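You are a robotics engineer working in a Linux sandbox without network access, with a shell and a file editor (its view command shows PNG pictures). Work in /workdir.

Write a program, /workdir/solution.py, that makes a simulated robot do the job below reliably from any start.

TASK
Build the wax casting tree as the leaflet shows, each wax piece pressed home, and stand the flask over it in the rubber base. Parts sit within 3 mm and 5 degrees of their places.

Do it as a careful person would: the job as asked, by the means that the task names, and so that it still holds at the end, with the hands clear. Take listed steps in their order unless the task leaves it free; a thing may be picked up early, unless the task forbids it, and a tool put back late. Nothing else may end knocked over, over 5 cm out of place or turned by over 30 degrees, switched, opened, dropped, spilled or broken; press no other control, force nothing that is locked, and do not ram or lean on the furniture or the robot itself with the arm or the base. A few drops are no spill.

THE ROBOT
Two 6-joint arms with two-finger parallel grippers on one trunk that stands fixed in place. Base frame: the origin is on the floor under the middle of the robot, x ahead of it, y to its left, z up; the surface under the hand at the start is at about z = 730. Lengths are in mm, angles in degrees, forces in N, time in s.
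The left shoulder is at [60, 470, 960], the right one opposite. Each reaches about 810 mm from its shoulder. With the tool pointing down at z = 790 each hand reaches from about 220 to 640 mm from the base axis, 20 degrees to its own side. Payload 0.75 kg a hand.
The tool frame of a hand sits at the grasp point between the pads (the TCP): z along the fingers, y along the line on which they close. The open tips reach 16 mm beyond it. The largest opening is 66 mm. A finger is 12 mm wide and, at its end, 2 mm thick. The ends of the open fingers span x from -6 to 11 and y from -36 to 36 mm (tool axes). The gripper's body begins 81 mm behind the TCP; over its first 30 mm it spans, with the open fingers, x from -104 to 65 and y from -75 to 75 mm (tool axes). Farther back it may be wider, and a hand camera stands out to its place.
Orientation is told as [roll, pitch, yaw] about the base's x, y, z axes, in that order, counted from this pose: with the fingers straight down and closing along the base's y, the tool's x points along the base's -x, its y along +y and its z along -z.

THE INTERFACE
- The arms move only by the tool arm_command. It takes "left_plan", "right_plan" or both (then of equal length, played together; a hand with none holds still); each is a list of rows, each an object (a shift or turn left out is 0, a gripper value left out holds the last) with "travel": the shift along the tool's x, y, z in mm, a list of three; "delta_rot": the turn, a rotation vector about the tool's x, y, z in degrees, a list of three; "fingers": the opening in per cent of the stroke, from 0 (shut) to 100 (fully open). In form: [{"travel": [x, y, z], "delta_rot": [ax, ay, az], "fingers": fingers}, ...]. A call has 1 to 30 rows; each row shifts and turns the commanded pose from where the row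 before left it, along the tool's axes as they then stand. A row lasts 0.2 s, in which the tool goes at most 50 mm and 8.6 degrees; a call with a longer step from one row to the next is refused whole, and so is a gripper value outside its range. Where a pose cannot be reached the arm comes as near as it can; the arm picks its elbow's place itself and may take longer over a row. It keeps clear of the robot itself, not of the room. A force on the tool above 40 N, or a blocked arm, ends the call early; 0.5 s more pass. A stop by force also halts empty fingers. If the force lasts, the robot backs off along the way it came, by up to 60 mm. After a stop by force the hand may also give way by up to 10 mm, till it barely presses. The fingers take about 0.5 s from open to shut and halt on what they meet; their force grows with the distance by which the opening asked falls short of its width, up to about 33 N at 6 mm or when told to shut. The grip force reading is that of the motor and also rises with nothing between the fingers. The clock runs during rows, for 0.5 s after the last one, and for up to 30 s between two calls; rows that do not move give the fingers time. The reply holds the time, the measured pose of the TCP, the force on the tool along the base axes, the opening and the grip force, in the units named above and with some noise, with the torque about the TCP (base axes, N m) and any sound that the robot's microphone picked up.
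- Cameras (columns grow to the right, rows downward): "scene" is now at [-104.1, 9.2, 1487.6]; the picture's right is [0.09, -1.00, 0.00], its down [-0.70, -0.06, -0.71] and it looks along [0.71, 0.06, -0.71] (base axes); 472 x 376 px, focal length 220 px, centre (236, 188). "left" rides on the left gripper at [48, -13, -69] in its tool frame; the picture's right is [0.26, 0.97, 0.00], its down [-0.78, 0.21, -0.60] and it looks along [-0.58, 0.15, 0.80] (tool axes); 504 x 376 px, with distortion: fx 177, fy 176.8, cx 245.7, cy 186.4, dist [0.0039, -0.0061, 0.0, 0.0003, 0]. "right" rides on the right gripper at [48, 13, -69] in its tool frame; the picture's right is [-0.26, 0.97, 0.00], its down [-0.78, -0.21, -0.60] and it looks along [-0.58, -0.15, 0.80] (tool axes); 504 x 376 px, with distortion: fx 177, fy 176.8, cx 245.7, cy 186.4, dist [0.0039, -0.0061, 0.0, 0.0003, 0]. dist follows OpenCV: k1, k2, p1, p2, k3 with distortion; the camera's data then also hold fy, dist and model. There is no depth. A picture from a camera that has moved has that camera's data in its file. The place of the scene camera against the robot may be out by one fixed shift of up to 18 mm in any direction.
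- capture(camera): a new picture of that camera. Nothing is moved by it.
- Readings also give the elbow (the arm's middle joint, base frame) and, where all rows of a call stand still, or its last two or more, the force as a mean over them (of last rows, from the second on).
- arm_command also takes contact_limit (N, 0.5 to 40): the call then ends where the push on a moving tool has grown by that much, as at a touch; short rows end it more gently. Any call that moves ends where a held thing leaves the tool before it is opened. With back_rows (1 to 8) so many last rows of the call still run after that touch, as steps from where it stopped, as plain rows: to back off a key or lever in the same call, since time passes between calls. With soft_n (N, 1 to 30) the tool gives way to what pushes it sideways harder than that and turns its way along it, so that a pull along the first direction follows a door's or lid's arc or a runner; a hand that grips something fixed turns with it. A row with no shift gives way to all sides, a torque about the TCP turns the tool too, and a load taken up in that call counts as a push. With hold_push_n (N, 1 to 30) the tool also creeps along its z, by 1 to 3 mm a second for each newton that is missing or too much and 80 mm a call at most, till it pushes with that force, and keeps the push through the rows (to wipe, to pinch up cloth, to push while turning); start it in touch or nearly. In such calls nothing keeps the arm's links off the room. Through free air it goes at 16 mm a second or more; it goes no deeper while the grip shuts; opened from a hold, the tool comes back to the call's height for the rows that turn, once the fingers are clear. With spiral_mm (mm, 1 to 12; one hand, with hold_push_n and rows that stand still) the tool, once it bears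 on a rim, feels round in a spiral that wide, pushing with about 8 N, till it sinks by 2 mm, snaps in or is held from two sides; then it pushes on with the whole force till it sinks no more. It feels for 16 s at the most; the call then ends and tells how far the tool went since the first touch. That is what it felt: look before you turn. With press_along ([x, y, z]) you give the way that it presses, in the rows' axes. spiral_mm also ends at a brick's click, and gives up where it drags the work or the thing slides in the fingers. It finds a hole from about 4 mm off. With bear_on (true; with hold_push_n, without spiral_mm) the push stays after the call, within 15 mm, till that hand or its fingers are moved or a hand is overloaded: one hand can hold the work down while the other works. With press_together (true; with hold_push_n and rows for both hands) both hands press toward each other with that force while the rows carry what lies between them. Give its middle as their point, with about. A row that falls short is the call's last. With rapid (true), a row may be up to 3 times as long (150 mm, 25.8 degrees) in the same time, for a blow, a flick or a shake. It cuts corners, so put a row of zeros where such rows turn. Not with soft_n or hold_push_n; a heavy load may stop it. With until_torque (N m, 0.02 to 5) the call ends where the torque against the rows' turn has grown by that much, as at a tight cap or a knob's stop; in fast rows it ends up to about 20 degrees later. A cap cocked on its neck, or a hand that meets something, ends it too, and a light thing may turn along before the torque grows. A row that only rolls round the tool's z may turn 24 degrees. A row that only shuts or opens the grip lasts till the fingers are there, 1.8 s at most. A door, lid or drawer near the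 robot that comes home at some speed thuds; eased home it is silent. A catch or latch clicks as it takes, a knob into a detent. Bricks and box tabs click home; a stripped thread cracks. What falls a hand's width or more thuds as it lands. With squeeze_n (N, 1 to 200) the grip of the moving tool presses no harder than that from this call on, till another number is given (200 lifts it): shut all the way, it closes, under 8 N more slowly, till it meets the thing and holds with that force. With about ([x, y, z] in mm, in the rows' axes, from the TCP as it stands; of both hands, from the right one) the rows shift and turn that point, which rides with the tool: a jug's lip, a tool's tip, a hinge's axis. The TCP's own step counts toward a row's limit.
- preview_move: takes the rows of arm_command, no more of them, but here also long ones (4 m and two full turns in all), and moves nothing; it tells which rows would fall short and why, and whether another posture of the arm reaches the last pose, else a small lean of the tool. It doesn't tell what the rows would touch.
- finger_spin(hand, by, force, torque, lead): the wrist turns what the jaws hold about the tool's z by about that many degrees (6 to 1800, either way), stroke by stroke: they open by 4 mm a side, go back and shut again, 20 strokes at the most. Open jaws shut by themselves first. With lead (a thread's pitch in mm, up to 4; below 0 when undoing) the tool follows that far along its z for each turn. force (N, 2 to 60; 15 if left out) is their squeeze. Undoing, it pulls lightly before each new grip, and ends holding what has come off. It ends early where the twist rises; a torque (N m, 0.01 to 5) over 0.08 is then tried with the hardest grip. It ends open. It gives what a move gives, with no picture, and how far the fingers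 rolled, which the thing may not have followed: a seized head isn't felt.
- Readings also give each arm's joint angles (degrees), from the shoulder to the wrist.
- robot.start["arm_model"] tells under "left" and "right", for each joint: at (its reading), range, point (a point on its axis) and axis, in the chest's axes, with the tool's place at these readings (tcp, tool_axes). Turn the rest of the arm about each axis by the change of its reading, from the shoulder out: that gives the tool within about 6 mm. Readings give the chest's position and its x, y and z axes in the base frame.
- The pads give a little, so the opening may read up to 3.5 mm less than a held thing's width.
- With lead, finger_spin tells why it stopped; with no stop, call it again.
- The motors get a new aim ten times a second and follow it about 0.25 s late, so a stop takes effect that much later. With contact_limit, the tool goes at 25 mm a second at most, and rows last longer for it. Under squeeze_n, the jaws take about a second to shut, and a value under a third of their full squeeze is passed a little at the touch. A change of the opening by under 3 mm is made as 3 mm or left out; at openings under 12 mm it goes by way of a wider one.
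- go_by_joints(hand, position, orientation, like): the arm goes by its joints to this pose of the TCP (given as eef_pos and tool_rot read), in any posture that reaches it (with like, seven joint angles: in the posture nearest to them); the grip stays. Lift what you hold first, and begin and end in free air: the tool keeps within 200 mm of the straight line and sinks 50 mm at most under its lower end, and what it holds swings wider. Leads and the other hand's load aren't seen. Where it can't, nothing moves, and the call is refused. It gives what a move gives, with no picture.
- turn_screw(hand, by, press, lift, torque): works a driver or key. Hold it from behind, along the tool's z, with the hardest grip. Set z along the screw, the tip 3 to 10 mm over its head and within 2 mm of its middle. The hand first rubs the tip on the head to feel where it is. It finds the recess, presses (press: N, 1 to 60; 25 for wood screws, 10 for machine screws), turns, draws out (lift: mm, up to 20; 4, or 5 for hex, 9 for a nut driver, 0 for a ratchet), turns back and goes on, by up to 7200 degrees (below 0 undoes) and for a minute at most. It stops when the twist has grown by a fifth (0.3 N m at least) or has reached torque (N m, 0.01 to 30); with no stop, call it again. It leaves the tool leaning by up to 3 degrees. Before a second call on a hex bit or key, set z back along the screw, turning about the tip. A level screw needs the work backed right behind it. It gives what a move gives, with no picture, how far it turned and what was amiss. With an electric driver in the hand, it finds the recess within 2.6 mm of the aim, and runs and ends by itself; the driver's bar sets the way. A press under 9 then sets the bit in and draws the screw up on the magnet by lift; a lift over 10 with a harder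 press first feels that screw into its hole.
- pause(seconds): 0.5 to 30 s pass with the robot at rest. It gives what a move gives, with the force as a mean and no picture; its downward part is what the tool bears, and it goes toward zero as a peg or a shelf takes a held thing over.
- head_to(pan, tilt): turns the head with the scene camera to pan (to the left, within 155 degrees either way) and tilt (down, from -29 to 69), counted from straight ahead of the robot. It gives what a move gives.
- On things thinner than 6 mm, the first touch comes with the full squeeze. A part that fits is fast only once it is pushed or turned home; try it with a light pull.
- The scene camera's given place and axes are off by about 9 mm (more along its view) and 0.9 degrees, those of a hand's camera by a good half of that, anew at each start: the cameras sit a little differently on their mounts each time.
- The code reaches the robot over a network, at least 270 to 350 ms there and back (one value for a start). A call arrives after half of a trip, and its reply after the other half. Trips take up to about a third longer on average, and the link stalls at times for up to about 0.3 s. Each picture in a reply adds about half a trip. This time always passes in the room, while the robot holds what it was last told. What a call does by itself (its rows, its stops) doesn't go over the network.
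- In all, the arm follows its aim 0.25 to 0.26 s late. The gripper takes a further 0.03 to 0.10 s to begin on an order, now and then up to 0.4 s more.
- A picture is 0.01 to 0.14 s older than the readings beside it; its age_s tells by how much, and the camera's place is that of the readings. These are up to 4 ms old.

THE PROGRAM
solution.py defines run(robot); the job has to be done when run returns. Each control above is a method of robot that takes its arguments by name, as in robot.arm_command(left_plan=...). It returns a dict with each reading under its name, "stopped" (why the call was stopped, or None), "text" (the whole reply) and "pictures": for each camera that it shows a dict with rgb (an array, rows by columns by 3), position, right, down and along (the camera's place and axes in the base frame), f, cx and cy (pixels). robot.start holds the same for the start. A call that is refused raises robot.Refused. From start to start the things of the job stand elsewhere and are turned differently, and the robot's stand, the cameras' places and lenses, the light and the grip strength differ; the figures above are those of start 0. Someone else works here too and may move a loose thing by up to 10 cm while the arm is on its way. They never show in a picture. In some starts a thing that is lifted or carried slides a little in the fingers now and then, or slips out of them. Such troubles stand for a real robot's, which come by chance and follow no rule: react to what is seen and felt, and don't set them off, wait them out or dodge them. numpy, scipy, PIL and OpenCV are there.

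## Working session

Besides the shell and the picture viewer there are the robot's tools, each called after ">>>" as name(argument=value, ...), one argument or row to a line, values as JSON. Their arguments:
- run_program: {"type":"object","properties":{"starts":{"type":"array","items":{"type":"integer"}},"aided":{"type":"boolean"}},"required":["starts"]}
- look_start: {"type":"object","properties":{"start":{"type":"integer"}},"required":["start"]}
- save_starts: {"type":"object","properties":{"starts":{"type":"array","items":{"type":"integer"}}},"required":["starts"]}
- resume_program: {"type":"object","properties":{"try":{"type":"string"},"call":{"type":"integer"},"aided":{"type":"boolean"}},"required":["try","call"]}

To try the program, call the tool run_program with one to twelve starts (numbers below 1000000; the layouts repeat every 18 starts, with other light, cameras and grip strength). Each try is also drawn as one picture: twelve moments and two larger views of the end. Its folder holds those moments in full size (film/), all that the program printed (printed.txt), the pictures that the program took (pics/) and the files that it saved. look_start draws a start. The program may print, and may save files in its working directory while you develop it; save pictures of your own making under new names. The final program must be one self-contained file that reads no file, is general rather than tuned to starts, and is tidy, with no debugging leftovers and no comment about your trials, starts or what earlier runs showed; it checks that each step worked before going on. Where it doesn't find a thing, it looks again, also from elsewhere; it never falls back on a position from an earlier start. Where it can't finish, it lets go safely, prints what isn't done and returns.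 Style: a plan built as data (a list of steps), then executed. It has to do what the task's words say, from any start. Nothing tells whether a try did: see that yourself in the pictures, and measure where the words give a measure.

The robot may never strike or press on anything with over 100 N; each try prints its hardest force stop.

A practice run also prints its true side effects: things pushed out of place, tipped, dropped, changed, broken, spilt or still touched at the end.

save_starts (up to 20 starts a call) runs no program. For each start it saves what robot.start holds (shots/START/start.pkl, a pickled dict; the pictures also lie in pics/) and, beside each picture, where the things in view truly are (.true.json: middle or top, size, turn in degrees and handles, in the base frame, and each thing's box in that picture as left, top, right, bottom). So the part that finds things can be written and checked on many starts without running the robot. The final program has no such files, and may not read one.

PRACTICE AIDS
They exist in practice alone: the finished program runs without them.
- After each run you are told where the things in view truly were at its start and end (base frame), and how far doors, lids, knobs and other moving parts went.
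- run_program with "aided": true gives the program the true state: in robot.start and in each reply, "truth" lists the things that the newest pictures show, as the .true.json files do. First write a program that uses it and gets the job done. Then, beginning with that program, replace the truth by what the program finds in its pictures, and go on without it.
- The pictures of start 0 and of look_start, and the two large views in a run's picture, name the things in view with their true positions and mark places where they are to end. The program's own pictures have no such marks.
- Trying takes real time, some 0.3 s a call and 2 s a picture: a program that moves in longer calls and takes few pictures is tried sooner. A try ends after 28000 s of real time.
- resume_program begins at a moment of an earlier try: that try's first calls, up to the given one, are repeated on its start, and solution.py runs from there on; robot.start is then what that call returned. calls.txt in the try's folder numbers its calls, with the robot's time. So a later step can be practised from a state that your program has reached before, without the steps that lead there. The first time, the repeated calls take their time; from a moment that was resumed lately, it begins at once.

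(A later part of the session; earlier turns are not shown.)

```bash
cd /workdir; cat src/i_grasp* src/j_handle* src/k_job*
```

```text
# ------------------------------------------------------------------------------------ planning

class Grip:
    """A way to hold a thing. Its frame lies between the pads, with y along the closing line and z up.

    A flat piece may be taken askew, as it turns in its rack to suit the fingers.
    """

    def __init__(self, frame, tilt, width, opening, cost, askew=0, bite=5):
        self.frame, self.width, self.opening, self.cost, self.askew = frame, width, opening, cost, askew
        self.hold = frame @ lean(0, tilt) @ shift(-3, 0, bite - 16)
        self.take = spin(askew) @ self.hold


def flat_grips(height, width):
    return [Grip(spin(side) @ shift(z=height), tilt, width, 22 + abs(askew) / 4, abs(tilt - 42) / 5 + abs(askew) / 4, askew)
            for side, tilt, askew in box((-90, 90), range(22, 63, 5), (0, -9, 9, -17, 17, -25, 25))]


def trunk_grips(height, width):
    return [Grip(spin(side) @ shift(z=height), tilt, width, 30, abs(tilt - 35) / 5)
            for side, tilt in box(range(0, 360, 15), range(5, 70, 10))]


def wall_grips(radius, top, width):
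    return [Grip(spin(angle) @ shift(radius, 0, top - 9 + tilt / 12) @ spin(side), tilt, width, 28, abs(tilt - 20) / 5, bite=9)
            for angle, side, tilt in box(range(0, 360, 15), (-90, 90), range(0, 55, 10))]


GRIPS = {"ring": flat_grips(31, 6.7), "leaf": flat_grips(30, 3.8), "fan": flat_grips(32, 3.8),
         "red": trunk_grips(39, 12.2), "green": trunk_grips(47, 11),
         "flask": wall_grips(FLASK_RADIUS - 1, FLASK_HEIGHT, 2)}


class Seat:
    """A place for a thing: its pose there, the turns that look alike, and how it goes in."""

    def __init__(self, parent, T, turns, depth=PEG, rise=PEG + HOVER, snaps=True):
        self.parent, self.T, self.turns = parent, T, turns
        self.depth, self.rise, self.snaps, self.thing = depth, rise, snaps, None

    def world(self):
        return self.parent.world() @ self.T


class Move:
    """An arm takes a thing by a grip to a seat, where it stands at one of the seat's turns."""

    def __init__(self, arm, body, grip, seat, turn_):
        self.arm, self.body, self.grip, self.seat, self.turn = arm, body, grip, seat, turn_

    def goal(self, rise):
        """The tool's pose with the held thing upright, so far above its seat."""
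        return self.seat.world() @ shift(z=rise) @ spin(self.turn) @ inverse(self.body.T)

    def miss(self):
        """How far the foot of the thing is beside and above its seat."""
        x, y, z = carry(inverse(self.seat.world()), self.body.position)
        return np.hypot(x, y), z


def strain(q):
    """How awkward postures are: stretched out, with a straight wrist or near a joint's stop."""
    over = [(q[..., 1] - 52) / 4, (30 - q[..., 4]) / 6, (np.abs(q[..., 3]) - 110) / 15, (np.abs(q[..., 5]) - 130) / 15,
            (q[..., 4] - 105) / 6, (40 - q[..., 2]) / 8]
    return np.nan_to_num((np.maximum(over, 0) ** 2).sum(0), nan=np.inf)


def reach_cost(arm, poses, rises):
    """The strain of tool poses and of the places straight above them."""
    costs = [strain(arm.angles_for(shift(z=rise) @ poses.reshape(-1, 4, 4))) for rise in rises]
    return np.max(costs, axis=0).reshape(poses.shape[:-2])


def headroom(world, arm, body, gap, T):
    """The least clearance of the hand on its way down to a tool pose."""
    room = Room(world, arm, gap, spare=[body], alone=True)
    return min(room.at(q, 8) for q in arm.angles_for(np.array([shift(z=rise) @ T for rise in (0, 12, HOVER)])))


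def pick_headroom(world, arm, body, grip):
    T = body.world() @ grip.take
    points, radii = arm.balls(arm.angles_for(T[None])[0], grip.opening, np.zeros((0, 3)))
    own = body.shape.clearance(carry(inverse(body.world()), points), radii, 8)
    return min(headroom(world, arm, body, grip.opening, T), 2 * own)


def crowding(clearance):
    return np.inf if clearance < 2 else 40 / clearance - 5


def first(entries):
    return entries[0]


def cheapest(costs, extra):
    """The index with the least sum of a known cost and an extra one that is dear to work out."""
    best = np.inf, None
    for tried, i in enumerate(np.argsort(costs, axis=None)):
        index = np.unravel_index(i, costs.shape)
        if costs[index] >= best[0] or best[1] and tried > 300:
            break
        best = min(best, (costs[index] + extra(*index), index), key=first)
    return best


def plan_move(world, arm, body, seat):
    """The best way for an arm to take a thing to a seat, with its cost."""
    grips = GRIPS[body.name]
    if body.name in RACKS and angle_between(body.world()[:3, 2], EZ) > 30:
        grips = [grip for grip in grips if not grip.askew]
    takes = body.world() @ np.array([grip.take for grip in grips])
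    places = seat.world() @ np.array([spin(angle) for angle in seat.turns]) @ np.array([[grip.hold] for grip in grips])
    lift = seat.rise if body is world.flask else HOVER
    costs = reach_cost(arm, takes, (0, lift)) / 2 + [grip.cost for grip in grips]
    costs = costs[:, None] + reach_cost(arm, places, (0, seat.rise))
    picking = functools.cache(lambda i: crowding(pick_headroom(world, arm, body, grips[i])))
    cost, index = cheapest(costs, lambda i, j: picking(i) if picking(i) == np.inf else
                           picking(i) + crowding(headroom(world, arm, body, grips[i].width + 9, places[i, j])))
    return cost, index and Move(arm, body, grips[index[0]], seat, seat.turns[index[1]])


def plan_relay(world, body, seat):
    """The best first move of a flat piece to a free hole in a rack, from which it can go on to its seat."""
    best, home = (np.inf, None), body.T
    taken = [carry(inverse(world.board.world()), thing.position)[:2] for thing in world.things if thing is not body]
    for x, y in itertools.chain(*RACKS.values()):
        if np.linalg.norm(np.array(taken) - (x, y), axis=1).min() > 25:
            for yaw in (0, -20, 20):
                stand = Seat(world.board, shift(x, y, RACK_TOP - PEG) @ spin(yaw), (0, 180), snaps=False)
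                body.T = stand.T
                onward = plan_move(world, world.builder, body, seat)[0]
                body.T = home
                for arm in world.arms if onward < best[0] else ():
                    cost, move = plan_move(world, arm, body, stand)
                    best = min(best, (cost + onward, move), key=first)
    return best


def plan_step(world, name, seats):
    """The next move towards filling one of the seats with a thing of the given kind."""
    bodies = [body for body in world.stock[name] if not body.seat]
    seats, arms = [seat for seat in seats if not seat.thing], world.arms
    if name in RACKS:
        arms, side = [world.builder], np.sign(world.builder.kinematics.shoulder[1])
        bodies.sort(key=lambda body: -side * body.position[1])
        seats.sort(key=lambda seat: side * seat.T[1, 3])
    for body in bodies:
        options = [plan_move(world, arm, body, seats[0]) for arm in arms]
        if name in RACKS and options[0][0] > 25:
            cost, move = plan_relay(world, body, seats[0])
            options.append((cost + 15, move))
        cost, move = min(options, key=first)
        if move:
            return move
    raise Trouble(f"no way to take the {name} to its place")


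def plan_turn(world, handle, angle):
    """The arm, the grip and the arc that take a part of the tree as far as they can through an angle."""
    grips, centre = [grip for grip in GRIPS[handle.name] if not grip.askew], world.base.world()
    for share in (1, 0.85, 0.7, 0.55):
        arc = [centre @ spin(part) @ inverse(centre) for part in np.linspace(0, share * angle, 16)]
        poses = np.array([[T @ handle.world() @ grip.hold for T in arc[::5]] for grip in grips])
        costs = np.array([reach_cost(arm, poses, (0, HOVER)).max(1) for arm in world.arms])
        room = lambda i, j: min(headroom(world, world.arms[i], handle, grips[j].opening, T) for T in poses[j])
        index = cheapest(costs + [grip.cost for grip in grips], lambda i, j: crowding(room(i, j)))[1]
        if index:
            return world.arms[index[0]], grips[index[1]], arc
    raise Trouble("no way to turn the tree")


def plan_stance(world):
    """Which arm sets the flat pieces, and how far the base is turned to bring their cups within its reach."""
    red = shift(z=BOSS_TOP - PEG)
    green = red @ shift(z=RED_TOP - PEG)
    seats = np.array([red @ shift(x, y, RED_CUP_TOP - PEG) for x, y in RED_CUPS]
                     + [green @ shift(x, y, GREEN_CUP_TOP - PEG) for x, y in GREEN_CUPS])
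    holds = np.array([grip.hold for grip in GRIPS["ring"] if not grip.askew])
    takes = np.array([grip.take for grip in GRIPS["ring"]])
    pieces = np.array([piece.world() for name in RACKS for piece in world.stock[name]])
    options = []
    for arm in world.arms:
        relays = (reach_cost(arm, pieces[:, None] @ takes, [0]).min(1) > 15).sum()
        for angle in (0, -20, 20, -28, 28, -36, 36):
            worst = reach_cost(arm, world.board.world() @ spin(angle) @ seats[:, None] @ holds, [0]).min(1).max()
            options.append((worst + 3 * relays + (4 + abs(angle) / 20) * bool(angle), arm, angle))
    return min(options, key=first)[1:]


# ------------------------------------------------------------------------------------ handling

SLIDING = spread((1, 0.2, 1), (0.5, 2, 0.5))


def settle(arm, goal, point, tolerance):
    """Nudges a point of the hand to where it would be with the tool at the goal."""
    for _ in range(5):
        now = carry(arm.tool.world(), point)
        error = carry(goal, point) - now
        if np.linalg.norm(error) < tolerance:
            return
        arm.nudge(now, error, np.ones(3))


def confirm(world, arm, body):
    """Makes sure that a thing stands where it is believed to be, or nearly."""
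    view = arm.view()
    if not world.fit(view, arm, [body]) and body.samples:
        body.loosen(spread((3, 3, 1), (4, 4, 8)), shift(*body.shape.middle))
        if not world.fit(view, arm, [body]):
            raise Lost(body)


def reach_for(world, arm, body, grip):
    """Brings the open fingers down round a thing, checking on the way that it is still there."""
    goal = lambda rise: shift(z=rise) @ body.world() @ grip.take
    far = arm.angles_for(np.array([goal(rise) for rise in (70, 55, 40, HOVER)]))
    room = Room(world, arm, grip.opening, alone=True)
    travel(world, arm, next((q for q in far if room.at(q) > 10), arm.exact(goal(HOVER))), grip.opening)
    if Room(world, arm, grip.opening, spare=[body]).at(arm.exact(goal(0))) < 1:
        park(world, world.other(arm))
    for rise, step in ((18, 10), (0, 4)):
        confirm(world, arm, body)
        arm.slide(goal(rise), step)
    confirm(world, arm, body)
    settle(arm, goal(0), carry(inverse(grip.hold), grip.frame[:3, 3]), 1.0)


def shut_on(arm, body, grip):
    arm.grip(0, rest=5)
    if abs(arm.gap - grip.width) > 1.5 + 0.1 * grip.width:
        withdraw(arm, grip.opening)
        raise Lost(body)


def withdraw(arm, gap, rise=HOVER + 10):
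    arm.grip(gap, rest=4)
    arm.slide(shift(z=rise) @ arm.tool.world(), 6)


def pick(world, move):
    arm, body, grip = move.arm, move.body, move.grip
    reach_for(world, arm, body, grip)
    shut_on(arm, body, grip)
    body.T = body.T @ spin(grip.askew)
    body.attach(arm.tool)
    arm.held, body.grip = body, grip
    flat = body.name in RACKS
    body.loosen(spread((0.7, 2, 0.5), (3, 2, 6 if flat else 2)), grip.frame)
    body.pin(inverse(grip.hold), spread((50, 0.25, 50), (1, 50, 1 if flat else 50)), grip.frame)
    arm.slide(shift(z=HOVER) @ arm.tool.world(), 4)
    check_hold(arm)
    study(world, arm, [arm])


def study(world, arm, eyes, slack=1.0):
    """Finds anew how the thing sits in the fingers, allowing for ever larger slides."""
    body, found = arm.held, False
    views = [(eye, eye.view()) for eye in eyes]
    for scale in (slack, 2.5, 6):
        body.loosen(scale * SLIDING, body.grip.frame)
        supports = [(world.fit(view, eye, [body]), body.support, body.samples) for eye, view in views]
        found = any(fits for fits, _, _ in supports)
        if found and all(support > 0.5 or samples < 40 for _, support, samples in supports):
            return
    if not found and world.flask is not body:
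        raise Lost(body)


def post_observer(world, arm, seat):
    """Takes the free hand's camera to where it sees best how the held thing leans between the fingers."""
    mouth, size = carry(seat.world(), seat.depth * EZ), arm.held.shape.radius
    across = arm.tool.world()[:3, 1]

    def doubt(eyes):
        rays = (eyes - mouth)[:, None] / 130
        square = (rays ** 2).sum(-1, keepdims=True)
        sureness = (np.eye(3) - rays * rays.transpose(0, 2, 1) / square) / square + np.outer(across, across)
        return np.sqrt(np.diagonal(np.linalg.inv(sureness + 0.02 * np.eye(3)), axis1=1, axis2=2) @ [1, 1, 0.5]) / 2

    points = mouth + np.outer([1, 10, 22], EZ)
    ignored = [arm.held] + (world.things if arm.held is world.flask else [])
    return watch(world, world.other(arm), points, (50 + 1.5 * size, 330), doubt, ignored=ignored)


def lower(move, offset):
    """Feels the held thing down to the mouth of its seat; tells whether it got there in line."""
    arm, seat = move.arm, move.seat
    for _ in range(14):
        error = carry(seat.world(), [*offset, seat.depth]) - arm.held.position
        height, aside = -error[2], np.hypot(*error[:2])
        if height < 0.2:
            return aside < 2
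        error[2] = np.clip(-1 - height, -2.5, 0) if aside < 0.7 + 0.2 * height else np.clip(2 - height, -2, 1)
        arm.nudge(arm.held.position, error, np.array([1, 1, 0.7]))
        check_hold(arm)
        if height > 2:
            arm.trim()
    return height < 1.5


def snapped(world):
    return any("snap" in sound for sound in world.sounds)


def enter(move):
    """Wiggles the thing down into its seat with a light push; tells whether it went in."""
    for force, sway in ((4, 2.5), (4, 3.5), (5, 4)):
        move.arm.press(move.goal(move.miss()[1] - 2), move.body.position, force, sway)
        check_hold(move.arm)
        aside, height = move.miss()
        if height < 2.5 or aside > 3:
            break
    return -3 < height < 2.5 and aside < 4


def press_home(world, move):
    """Presses ever harder, as long as the thing stays in line, until it snaps."""
    for force in range(8, 25, 4):
        aside, height = move.miss()
        if snapped(world) or aside > 4.5 or height < -3.5:
            return
        move.arm.press(move.goal(height - 0.7), move.body.position, force)
        check_hold(move.arm)


def insert(world, move):
    """Takes the held thing to its seat and presses it home."""
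    arm, seat = move.arm, move.seat
    travel(world, arm, arm.exact(move.goal(seat.rise)))
    eyes = [world.other(arm), arm] if post_observer(world, arm, seat) else [arm]
    study(world, arm, eyes)
    world.sounds, inside = [], False
    for rise in np.arange(seat.rise, seat.depth + 30, -35)[1:]:
        arm.slide(move.goal(rise), 5)
        study(world, arm, eyes, 0.3)
    for attempt in range(6):
        if not inside:
            arm.slide(move.goal(seat.depth + 9), 3, relax=False)
            study(world, arm, eyes, 0.3)
            inside = lower(move, world.rng.normal(0, 0.2 * attempt, 2)) and enter(move)
        if inside and seat.snaps:
            press_home(world, move)
        arm.slacken()
        world.base.loosen(spread((0.3, 0.3, 0), (0, 0, 0.7)))
        if snapped(world) or inside and not seat.snaps:
            return
        study(world, arm, eyes, 1.5)
        aside, height = move.miss()
        inside = aside < 2.5 and abs(height) < 3
        if not inside:
            arm.slide(shift(z=seat.depth + 12 - height) @ arm.tool.world(), 4)
            study(world, arm, eyes)
    raise Trouble(f"the {move.body.name} does not go in")


def release(world, move):
    """Lets go of a thing in its seat and enters it there."""
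    arm, body, seat = move.arm, move.body, move.seat
    body.attach(seat.parent)
    arm.held = None
    withdraw(arm, arm.gap + 10)
    keyed = len(seat.turns) == 4
    turn_ = 0 if keyed else heading(inverse(seat.T) @ body.T)
    body.reset(seat.parent, seat.T @ spin(turn_), spread(0.2, (0.5, 0.5, 0.5 if keyed else 2)))
    if seat.parent is not world.board:
        seat.thing, body.seat = body, seat
    confirm(world, arm, body)


def turn_tree(world, handle, angle):
    """Turns the tree with its base, by its topmost part, until it stands at an angle to the board."""
    base = world.base
    for _ in range(4):
        change = angle - heading(inverse(world.board.world()) @ world.red.world())
        if abs(change) < (6 if angle else 2.5):
            return
        arm, grip, arc = plan_turn(world, handle, change)
        reach_for(world, arm, handle, grip)
        shut_on(arm, handle, grip)
        start = arm.tool.world()
        arm.follow([arm.exact(T @ start) for T in arc[1:]])
        base.T = base.T @ spin(heading(arm.tool.world() @ inverse(start)))
        base.loosen(spread((0.5, 0.5, 0), (0, 0, 3)))
        world.board.loosen(spread((1, 1, 0), (0, 0, 0.3)))
        arm.slacken()
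        withdraw(arm, grip.opening)
        confirm(world, arm, base)
    raise Trouble("the tree does not turn")


# ----------------------------------------------------------------------------------------- job

def recover(world, body):
    """Finds a thing again that was moved or has slipped from the fingers."""
    for arm in world.arms:
        if arm.held is body:
            body.attach(world.board)
            arm.held = None
            world.things.remove(body)
    find(world, body)


def fill(world, name, seats):
    """Fills each of the seats with a thing of the given kind."""
    move, setbacks = None, 0
    while not all(seat.thing for seat in seats):
        try:
            if not (move and move.arm.held):
                for body in (world.flask, world.green, world.red):
                    if body.misses >= 2 and not body.seat:
                        recover(world, body)
                move = plan_step(world, name, seats)
                pick(world, move)
            insert(world, move)
            release(world, move)
        except Trouble as trouble:
            setbacks += 1
            print(f"Trying again: {trouble}.")
            if setbacks > 5:
                raise
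            if isinstance(trouble, Lost) and not trouble.body.seat:
                recover(world, trouble.body)


def take_stance(world):
    world.builder, angle = plan_stance(world)
    turn_tree(world, world.red, angle)


def clear_hands(world):
    for arm in world.arms:
        park(world, arm)


def make_plan(world):
    """The leaflet's steps, as (what, action, arguments)."""
    square, flat, any_way = (0, 90, 180, 270), (0, 180), range(0, 360, 15)
    trunk = lambda parent, top: [Seat(parent, shift(z=top - PEG), square)]
    cups = lambda parent, places, top: [Seat(parent, shift(x, y, top - PEG), flat) for x, y in places]
    rim = [Seat(world.base, shift(z=BASE_FLOOR), any_way, depth=10, rise=145, snaps=False)]
    return [
        ("find the board", find_board, ()),
        ("find the tiers and the flask", find_loose_things, ()),
        ("press the red tier into the base", fill, ("red", trunk(world.base, BOSS_TOP))),
        ("bring the cups within reach", take_stance, ()),
        ("press the rings into the red cups", fill, ("ring", cups(world.red, RED_CUPS, RED_CUP_TOP))),
        ("press the green tier into the red one", fill, ("green", trunk(world.red, RED_TOP))),
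        ("press the leaves into the green cups", fill, ("leaf", cups(world.green, GREEN_CUPS, GREEN_CUP_TOP))),
        ("press the fan into the top", fill, ("fan", cups(world.green, [(0, 0)], GREEN_TOP))),
        ("leave the tree square to the board", turn_tree, (world.stock["fan"][0], 0)),
        ("stand the flask in the base", fill, ("flask", rim)),
        ("take the hands clear", clear_hands, ()),
    ]


def run(robot):
    world = World(robot)
    plan = make_plan(world)
    for number, (what, action, arguments) in enumerate(plan):
        try:
            action(world, *arguments)
        except Trouble as trouble:
            print(f"Giving up: {trouble}. Not done: " + "; ".join(step[0] for step in plan[number:]) + ".")
            return
        print(f"Done: {what}.")
```

```bash
cd /workdir; cat xk.py xt.py dev.py env.py ed.py; cat t40.py fake.py
```

```text
# shared experiment helpers (development only)
import os, pickle, types
def log(*a):
    with open('trace.txt','a') as f: print('[%d %.0fs]'%(ncall(),DEV.get('t',0)),*a,file=f)
def ncall(): return len(DEV['log'])-1+DEV.get('base',0)
def rel(a,T):
    x=untwist(inverse(T)@a.world());x[3:]/=DEG;return x.round(1)
def _named():
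    g=globals();d={'class:'+k:v for k,v in g.items() if isinstance(v,(type,types.FunctionType)) and v.__module__==World.__module__}
    d.update({'shape:'+k:v for k,v in SHAPES.items()});d.update({'f%d'%i:v for i,v in enumerate(FINGERS+FINGER_COVERS+[HOUSING,LINK])});d['PARKED']=PARKED;return d
def stash(W):
    ids={id(v):k for k,v in _named().items()};ids[id(W.robot)]='robot'
    class P(pickle.Pickler):
        def persistent_id(s,o): return ids.get(id(o))
    with open('st_%d.pkl'%ncall(),'wb') as f: P(f).dump((W,DEV['plan'],DEV['step']))
    log('STASH')
def unstash(robot,path):
    d={**_named(),'robot':robot}
    class U(pickle.Unpickler):
        def persistent_load(s,k): return d[k]
    return U(open(path,'rb')).load()
def hook(name,f,owner=None):
    if owner: o=getattr(owner,name);setattr(owner,name,lambda *a,**k:f(o,*a,**k))
    else: o=globals()[name];globals()[name]=lambda *a,**k:f(o,*a,**k)
# tracing (development only)
RESUME=None
START=int(os.getcwd().split('start')[-1].split('_')[0]) if 'start' in os.getcwd() else -1
FLASK_ONLY=(26,32)
def _plan(o,W):
    p=o(W)
    if START in FLASK_ONLY: p=p[:2]+p[-2:]
    DEV['plan']=p;DEV['W']=W
    return [(w,(lambda W,*a,i=i,f=f:_step(i,f,W,*a)),a) for i,(w,f,a) in enumerate(p)]
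def _step(i,f,W,*a):
    DEV['step']=i;log('=== step',i,DEV['plan'][i][0],'cpu %.0f'%_tm.process_time())
    if 0<i<4 or i>7: stash(W)
    return f(W,*a)
hook('make_plan',_plan)
def _pick(o,W,m):
    g=m.grip;log('PICK',m.arm.name,m.body.name,'at',carry(inverse(W.board.world()),m.body.position).round(1),'tilt %.0f askew %d'%(angle_between(-g.hold[:3,2],EZ),g.askew),'to',m.seat.T[:3,3],'relay' if m.seat.parent is W.board else '','cpu %.0f'%_tm.process_time())
    DEV['m']=m;o(W,m);log(' held: gap %.1f slip'%m.arm.gap,_slip(m.arm),'F',m.arm.force.round(0))
def _slip(arm):
    b=arm.held;x=untwist(inverse(inverse(b.grip.hold)@b.grip.frame)@b.T@b.grip.frame);x[3:]/=DEG;return x.round(1)
hook('pick',_pick)
def _shut(o,arm,body,grip):
    x=untwist(inverse(body.world()@grip.take)@arm.tool.world());x[3:]/=DEG
    try: o(arm,body,grip)
    finally: log(' shut: off',x.round(1),'gap %.1f'%arm.gap,'F',arm.force.round(0))
hook('shut_on',_shut)
def _at(arm):
    m=DEV['m'];return rel(m.body,m.seat.world()@spin(m.turn))
def _study(o,W,arm,eyes,*a):
    DEV['note']='study';n=len(DEV['fits'])
    try: o(W,arm,eyes,*a)
    finally:
        b=DEV['m'].body;log('  study',[(f['call']+DEV.get('base',0),int(f['ok']),round(f['sur'])) for f in DEV['fits'][n:]],'sup %.2f/%d'%(b.support,b.samples),'at',_at(arm),'sd',b.doubt(DEV['m'].seat.parent)[:3].round(2),'slip',_slip(arm) if arm.held else '')
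hook('study',_study)
def _obs(o,W,arm,seat):
    ok=o(W,arm,seat);log('  observer',ok,carry(inverse(seat.world()),W.other(arm).camera.position).round(0),'own',carry(inverse(seat.world()),arm.camera.position).round(0));return ok
hook('post_observer',_obs)
def _tr(arm):
    if arm.held: DEV.setdefault('tr',[]).append('(%.1f %.1f|%.1f|%.0f)'%(*_at(arm)[:3],arm.force[2]))
def _flush(): t=' '.join(DEV.get('tr',[]));DEV['tr']=[];return t
def _nudge(o,arm,*a): o(arm,*a);_tr(arm)
hook('nudge',_nudge,Arm)
def _press(o,arm,g,p,f,sway=0): o(arm,g,p,f,sway);DEV.setdefault('tr',[]).append('%d%s:'%(f,'~' if sway else ''));_tr(arm)
hook('press',_press,Arm)
def _lower(o,m,*a):
    _tr(m.arm);r=None
    try: r=o(m,*a);return r
    finally: log('  lower',r,_flush())
hook('lower',_lower)
def _enter(o,m):
    r=None
    try: r=o(m);return r
    finally: log('  enter',r,_flush(),DEV['W'].sounds)
hook('enter',_enter)
def _push(o,W,m):
    try: o(W,m)
    finally: log('  push',_flush(),W.sounds)
hook('press_home',_push)
def _release(o,W,m):
    try: o(W,m)
    finally: log(' released',m.body.name,'at',rel(m.body,m.seat.world()),'sup %.2f/%d'%(m.body.support,m.body.samples),'base',rel(W.base,W.board.world()))
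    stash(W)
hook('release',_release)
def _inspect(o,W,b,place):
    DEV['note']='inspect';r=o(W,b,place);log(' inspect',b.name,np.round(place),r,rel(b,W.board.world()),'world',b.middle.round(1),'sup %.2f/%d'%(b.support,b.samples));return r
hook('inspect',_inspect)
def _confirm(o,W,arm,b):
    DEV['note']='confirm';T=b.world()
    try: o(W,arm,b)
    finally: log('  confirm',b.name,'sup %.2f/%d'%(b.support,b.samples),'moved',rel(b,T),'sur %.0f'%DEV['fits'][-1]['sur'])
hook('confirm',_confirm)
def _init(o,s,*a): o(s,*a);log('  TROUBLE',a[0] if a else '')
Trouble.__init__=lambda s,*a:_init(Exception.__init__,s,*a)
_job=run
def run(robot):
    if not RESUME: return _job(robot)
    DEV['base']=int(RESUME.split('_')[-1][:-4]);W,DEV['plan'],first=unstash(robot,RESUME);DEV['W']=W
    for i,(w,f,a) in list(enumerate(DEV['plan']))[first:]:
        _step(i,f,W,*a)

# ---- development wrapper (never part of the final program)
import pickle as _pk, traceback as _tb, time as _tm
np.set_printoptions(suppress=True,precision=2,linewidth=160)
DEV={'log':[],'fits':[],'note':''}
class _Tap:
    def __init__(s,r): s._r=r;s.start=r.start;s.Refused=r.Refused;DEV['log'].append(('start',{},r.start))
    def __getattr__(s,n):
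        def f(**k):
            o=getattr(s._r,n)(**k);DEV['log'].append((n,k,o));DEV['t']=o.get('time_s',DEV.get('t',0))
            if o.get('truth'): DEV['truth']=o['truth']
            if n=='arm_command':
                ex=[l for l in o['text'].split('\n') if l and not l.startswith(('left_','right_','time','chest','head','right joints allow','left joints allow','stops so'))]
                if ex or o['stopped']: print('  ! call',len(DEV['log'])-1,o['stopped'],ex)
            return o
        return f
_fit=View.fit
def _fit2(s,wanted,scene,rng,needed=()):
    t=_tm.process_time();ok=_fit(s,wanted,scene,rng,needed);t=_tm.process_time()-t
    pts=[]
    for o in s.outlines(wanted,scene):
        P,m,_=s.linearize(o,inverse(s.camera.world())@o.body.world());e,w=s.edges(P,m,o.contrast,1.5);pts.append((o.body.name,P.astype(np.float32),(w*(np.abs(e)<1)).astype(np.float16)))
    call=max([i for i,l in enumerate(DEV['log']) if any(p['rgb'] is s.rgb for p in l[2].get('pictures',{}).values())],default=-1)
    DEV['fits'].append(dict(call=call,rgb=s.rgb,ok=ok,pts=pts,note=DEV['note'],t=t,sur=getattr(s,'surprise',0),cam=s.camera.world(),sup=[(b.name,round(float(b.support),2),int(b.samples)) for b in wanted if b.samples],poses=[(b.name,b.world()) for b in scene]))
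    return ok
View.fit=_fit2
_run=run
def run(robot):
    try: _run(_Tap(robot))
    except Exception: print(_tb.format_exc()[-1500:])
    rgb=[];ids={}
    class P(_pk.Pickler):
        def persistent_id(s,o):
            if isinstance(o,np.ndarray) and o.dtype==np.uint8 and o.ndim==3:
                if id(o) not in ids: ids[id(o)]=len(rgb);rgb.append(o)
                return ids[id(o)]
    with open('dev.pkl','wb') as f: P(f).dump({k:DEV[k] for k in ('log','fits')})
    for i in range(0,len(rgb),60): np.savez('rgb_%d.npz'%(i//60),*rgb[i:i+60])
import glob,pickle,sys,time
exec(''.join(open(f).read() for f in sorted(glob.glob('/workdir/src/*.py'))))
from tools import up,save,grid,plot,rot,rd
np.set_printoptions(suppress=True,precision=2,linewidth=160)
def dev(run):
    path=(glob.glob(f'/workdir/runs/{run}/dev.pkl') or glob.glob(f'/workdir/runs/{run}*/dev.pkl'))[0];Z={};C={}
    class U(pickle.Unpickler):
        def persistent_load(s,i):
            if i not in C:
                if i//60 not in Z: Z[i//60]=np.load(path[:-7]+'rgb_%d.npz'%(i//60))
                C[i]=Z[i//60]['arr_%d'%(i%60)]
            return C[i]
    return U(open(path,'rb')).load()
def toolpose(r,h): return pose(Rotation.from_euler('xyz',r[h+'_tool_rot'],degrees=True).as_matrix()@TOOL_DOWN,r[h+'_eef_pos'])
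def series(D,h):
    S=D['log'][0][2];K=Kinematics(S['arm_model'][h],np.array(S['chest position']));C=toolpose(S,h);out=[]
    for i,(n,k,r) in enumerate(D['log']):
        if n!='arm_command' or h+'_plan' not in k: continue
        for row in k[h+'_plan']: C=C@twist(np.r_[row['travel'],np.radians(row['delta_rot'])])
        raw=np.array(r[h+'_joint angles'])[JOINTS];q=K.polish(raw,toolpose(r,h));c=K.polish(K.solve(C)[0],C)
        T,P,A=K.chain(q);tau=np.cross(A,T[:3,3]-P)@r[h+'_force']/1000+A@r[h+'_torque']
        if r['stopped']: C=toolpose(r,h)
        out.append(dict(i=i,t=r['time_s'],raw=raw,q=q,c=c,tau=tau,F=np.array(r[h+'_force']),p=T[:3,3]))
    return {k:np.array([o[k] for o in out]) for k in out[0]}
def series2(D,h):
    S=D['log'][0][2];K=Kinematics(S['arm_model'][h],np.array(S['chest position']));C=toolpose(S,h);out=[]
    for i,(n,k,r) in enumerate(D['log']):
        if h+'_eef_pos' not in r: continue
        for row in k.get(h+'_plan',[]): C=C@twist(np.r_[np.round(row.get('travel',[0]*3),1),np.radians(row.get('delta_rot',[0]*3))])
        raw=np.array(r[h+'_joint angles'])[JOINTS];q=K.polish(raw,toolpose(r,h));c=K.polish(K.solve(C)[0],C)
        T,P,A=K.chain(q);F=np.array(r.get(h+'_mean force',r[h+'_force']));M=np.array(r[h+'_torque']);Jv=np.cross(A,P[4]-P)/1000
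        if r.get('stopped'): C=toolpose(r,h)
        out.append(dict(i=i,t=r['time_s'],raw=raw,q=q,c=c,tau=Jv@F+A@M,F=F,M=M,p=T[:3,3],Jv=Jv,A=A))
    return {k:np.array([o[k] for o in out]) for k in out[0]}
_x=open('/workdir/xk_old.py').read();exec(_x[_x.index('def _named'):_x.index('def spiral')])
class Rb: pass
SURV={1:2444,3:2019,4:2149,10:1827,17:2026}
def survey(s): return unstash(Rb(),'survey_%d'%SURV[s])
def sub(f,a,b):
    import glob
    f=glob.glob('/workdir/src/'+f+'*')[0] if len(f)==1 else f
    s=open(f).read();assert s.count(a)==1,(f,a[:60],s.count(a));open(f,'w').write(s.replace(a,b))
def redef(f,name,new):
    "replace a top-level def/class (or method 'Class.meth') by new text"
    import glob,ast
    f=glob.glob('/workdir/src/'+f+'*')[0];s=open(f).read();body=ast.parse(s).body
    for part in name.split('.'):
        node=[n for n in body if getattr(n,'name',None)==part][0];body=node.body
    L=s.split('\n');a=min([node.lineno]+[d.lineno for d in node.decorator_list])-1;b=node.end_lineno
    if new: L[a:b]=new.strip('\n').split('\n')
    else:
        while b<len(L) and not L[b]: b+=1
        L[a:b]=[]
    open(f,'w').write('\n'.join(L))
from fake import *
import fake,env
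LAY={0:((470,70),(-103,-5,-173),(96,-51,56),(18,-157)),1:((420,-80),(-130,-103,120,28),(-51,-270,89),(42,-158)),3:((420,-80),(-70,-114,-6),(-80,-340,102,54),(74,-167)),4:((520,-180),(46,-295,86),(50,-144,179),(-174,9)),5:((470,70),(-80,-260,90,38),(-172,-56,86),(11,-299)),6:((570,20),(31,-131,17),(-128,48,78),(39,-280)),7:((570,-30),(-174,-216,-170),(-162,15,-52),(-3,-260)),8:((470,-30),(-156,-174,-125),(-173,-10,145),(9,-221)),9:((470,-80),(-161,-273,-53),(-156,-28,178),(-5,-239)),10:((470,20),(-202,-150,38,38),(-109,14,130),(30,-285)),11:((520,-130),(-46,-290,52),(61,-235,-1),(-158,19)),12:((470,-30),(-137,29,-168),(-19,-321,-56),(-6,-177)),13:((420,20),(-120,-277,146,28),(40,-308,161),(31,-133)),14:((420,-30),(-121,-203,-68),(-116,-11,33),(69,-280)),15:((470,-130),(-29,-240,153),(107,-80,137),(-133,-20)),16:((470,-80),(102,37,-169),(-136,-284,-116),(-11,-285)),17:((470,20),(-127,-351,-129,38),(-85,-199,-81),(13,-303))}
G=env.__dict__
def fit(s,wanted,scene,rng,needed=()):
    for b in wanted: b.support,b.samples=.8,100
    return True
View.fit=fit
def trial(n,verbose=True):
    r=Fake(n);W=World(r);b,red,green,fl=LAY[n];W.board.T=shift(*b,739)
    for body,p in((W.red,red),(W.green,green),(W.flask,(*fl,0))):
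        T=spin(p[2])@spin(p[3] if len(p)>3 else 0,unit(np.array([1,1.,0])) if body is W.red else EX);body.T=shift(p[0],p[1],-carry(T,body.shape.corners)[:,2].min()-(9 if p[0]<-190 or p[1]<-335 else 0))@T
    W.things=[W.board,W.base]+[x for v in W.stock.values() for x in v];W.fixtures+=[W.body(k,W.board,np.eye(4)) for k in('table','leaflet')]
    cur={};log=[]
    def wrap_(name,f):
        o=G[name];G[name]=lambda *a,**k:f(o,*a,**k);return o
    def shut(o,arm,body,grip): r.width=lambda h:grip.width;return o(arm,body,grip)
    def ins(o,world,m):
        cur['m']=m;g=m.grip;q=m.arm.exact(m.seat.world()@spin(m.turn)@g.hold)
        log.append('%s%s t%d%s s%.0f b%.0f%s'%(m.arm.name[0].upper(),m.body.name,angle_between(-g.hold[:3,2],EZ)+.5,' k%d'%g.askew if g.askew else '',q[1],q[4],' RELAY' if m.seat.parent is W.board else ''));return o(world,m)
    def obs(o,world,arm,seat):
        ok=o(world,arm,seat);log[-1]+=' o%d,%d,%d'%tuple(world.other(arm).camera.position-seat.world()[:3,3]) if ok else ' NOOBS';return ok
    old={k:wrap_(k,f) for k,f in(('shut_on',shut),('insert',ins),('post_observer',obs))}
    def after(h):
        m=cur.get('m')
        if m and m.arm.held and m.arm.name==h:
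            T=r.K[h].forward(r.q[h])@m.body.T;p=carry(inverse(m.seat.world()),T[:3,3])
            if p[2]<1 and np.hypot(*p[:2])<15: return 'snap'
    r.after=after;t0=time.time();clear_hands(W)
    try:
        for what,act,args in make_plan(W)[2:]:
            act(W,*args)
            if act is G['take_stance']: log.append('TURN %.0f'%heading(W.base.T))
    except Trouble as e:
        log.append('FAIL '+what+': '+str(e))
    G.update(old);print(n,'cpu %.0f sim %.0f calls %d pics %d'%(time.time()-t0,r.t,r.calls,r.pics),'; '.join(log),flush=True)
if __name__=='__main__':
    for n in sys.argv[1:]: trial(int(n))
# offline stand-in for the robot: kinematics + friction bands only, no pictures
from env import *
from tools import load
class Fake:
    class Refused(Exception): pass
    def __init__(s,n):
        s.start=S=load(n);s.K={h:Kinematics(S['arm_model'][h],np.array(S['chest position'])) for h in('left','right')}
        s.C={h:toolpose(S,h) for h in s.K};s.q={h:s.K[h].polish(np.array(S[h+'_joint angles'])[JOINTS],s.C[h]) for h in s.K};s.c={h:s.q[h].copy() for h in s.K}
        s.gap={h:66. for h in s.K};s.t=0;s.calls=s.pics=0;s.W=None;s.width=lambda h:0;s.after=lambda h:None
        s.mount={h:inverse(s.C[h])@picture_pose(S['pictures'][h]) for h in s.K};s.worst=(99,)
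    def reply(s):
        r={'stopped':None,'text':'','time_s':s.t}
        for h,K in s.K.items():
            T,P,A=K.chain(s.q[h]);r[h+'_eef_pos']=T[:3,3];r[h+'_tool_rot']=Rotation.from_matrix(T[:3,:3]@TOOL_DOWN.T).as_euler('xyz',degrees=True)
            a=np.zeros(7);a[JOINTS]=s.q[h];r[h+'_joint angles']=a;r[h+'_finger_gap']=s.gap[h];r[h+'_grasp_force']=0
            w=np.linalg.solve(np.c_[np.cross(A,P[4]-P)/1000,A],-FRICTION_SHOWN*STIFFNESS*(s.c[h]-s.q[h]));r[h+'_force']=w[:3];r[h+'_torque']=w[3:]
        return r
    def arm_command(s,left_plan=None,right_plan=None,**k):
        h='left' if left_plan else 'right';rows=left_plan or right_plan;assert len(rows)<=30;K=s.K[h]
        for row in rows:
            tv,dr=np.array(row.get('travel',[0]*3)),np.array(row.get('delta_rot',[0]*3));assert np.linalg.norm(tv)<=50 and np.linalg.norm(dr)<=8.6
            s.C[h]=s.C[h]@twist(np.r_[tv,dr*DEG]);s.c[h]=K.polish(s.c[h],s.C[h],4);s.q[h]=np.clip(s.q[h],s.c[h]-BAND[1],s.c[h]-BAND[0])
            if 'fingers' in row: s.gap[h]=max(row['fingers']*.66,s.width(h) if row['fingers']<5 else 0)
        dt=len(rows)*.2+.9;s.t+=dt;s.calls+=1;s.q[h]=s.c[h]+(s.q[h]-s.c[h])*np.exp(-1.5/CREEP)
        r=s.reply();r['heard']=s.after(h);return r
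    def pause(s,seconds): s.t+=seconds;return s.reply()
    def head_to(s,**k): return s.reply()
    def capture(s,camera):
        s.pics+=1;s.t+=1;p=dict(s.start['pictures'][camera])
        if camera!='scene':
            T=s.K[camera].forward(s.q[camera])@s.mount[camera];p.update(position=T[:3,3],right=T[:3,0],down=T[:3,1],along=T[:3,2])
        return {'pictures':{camera:p}}
```

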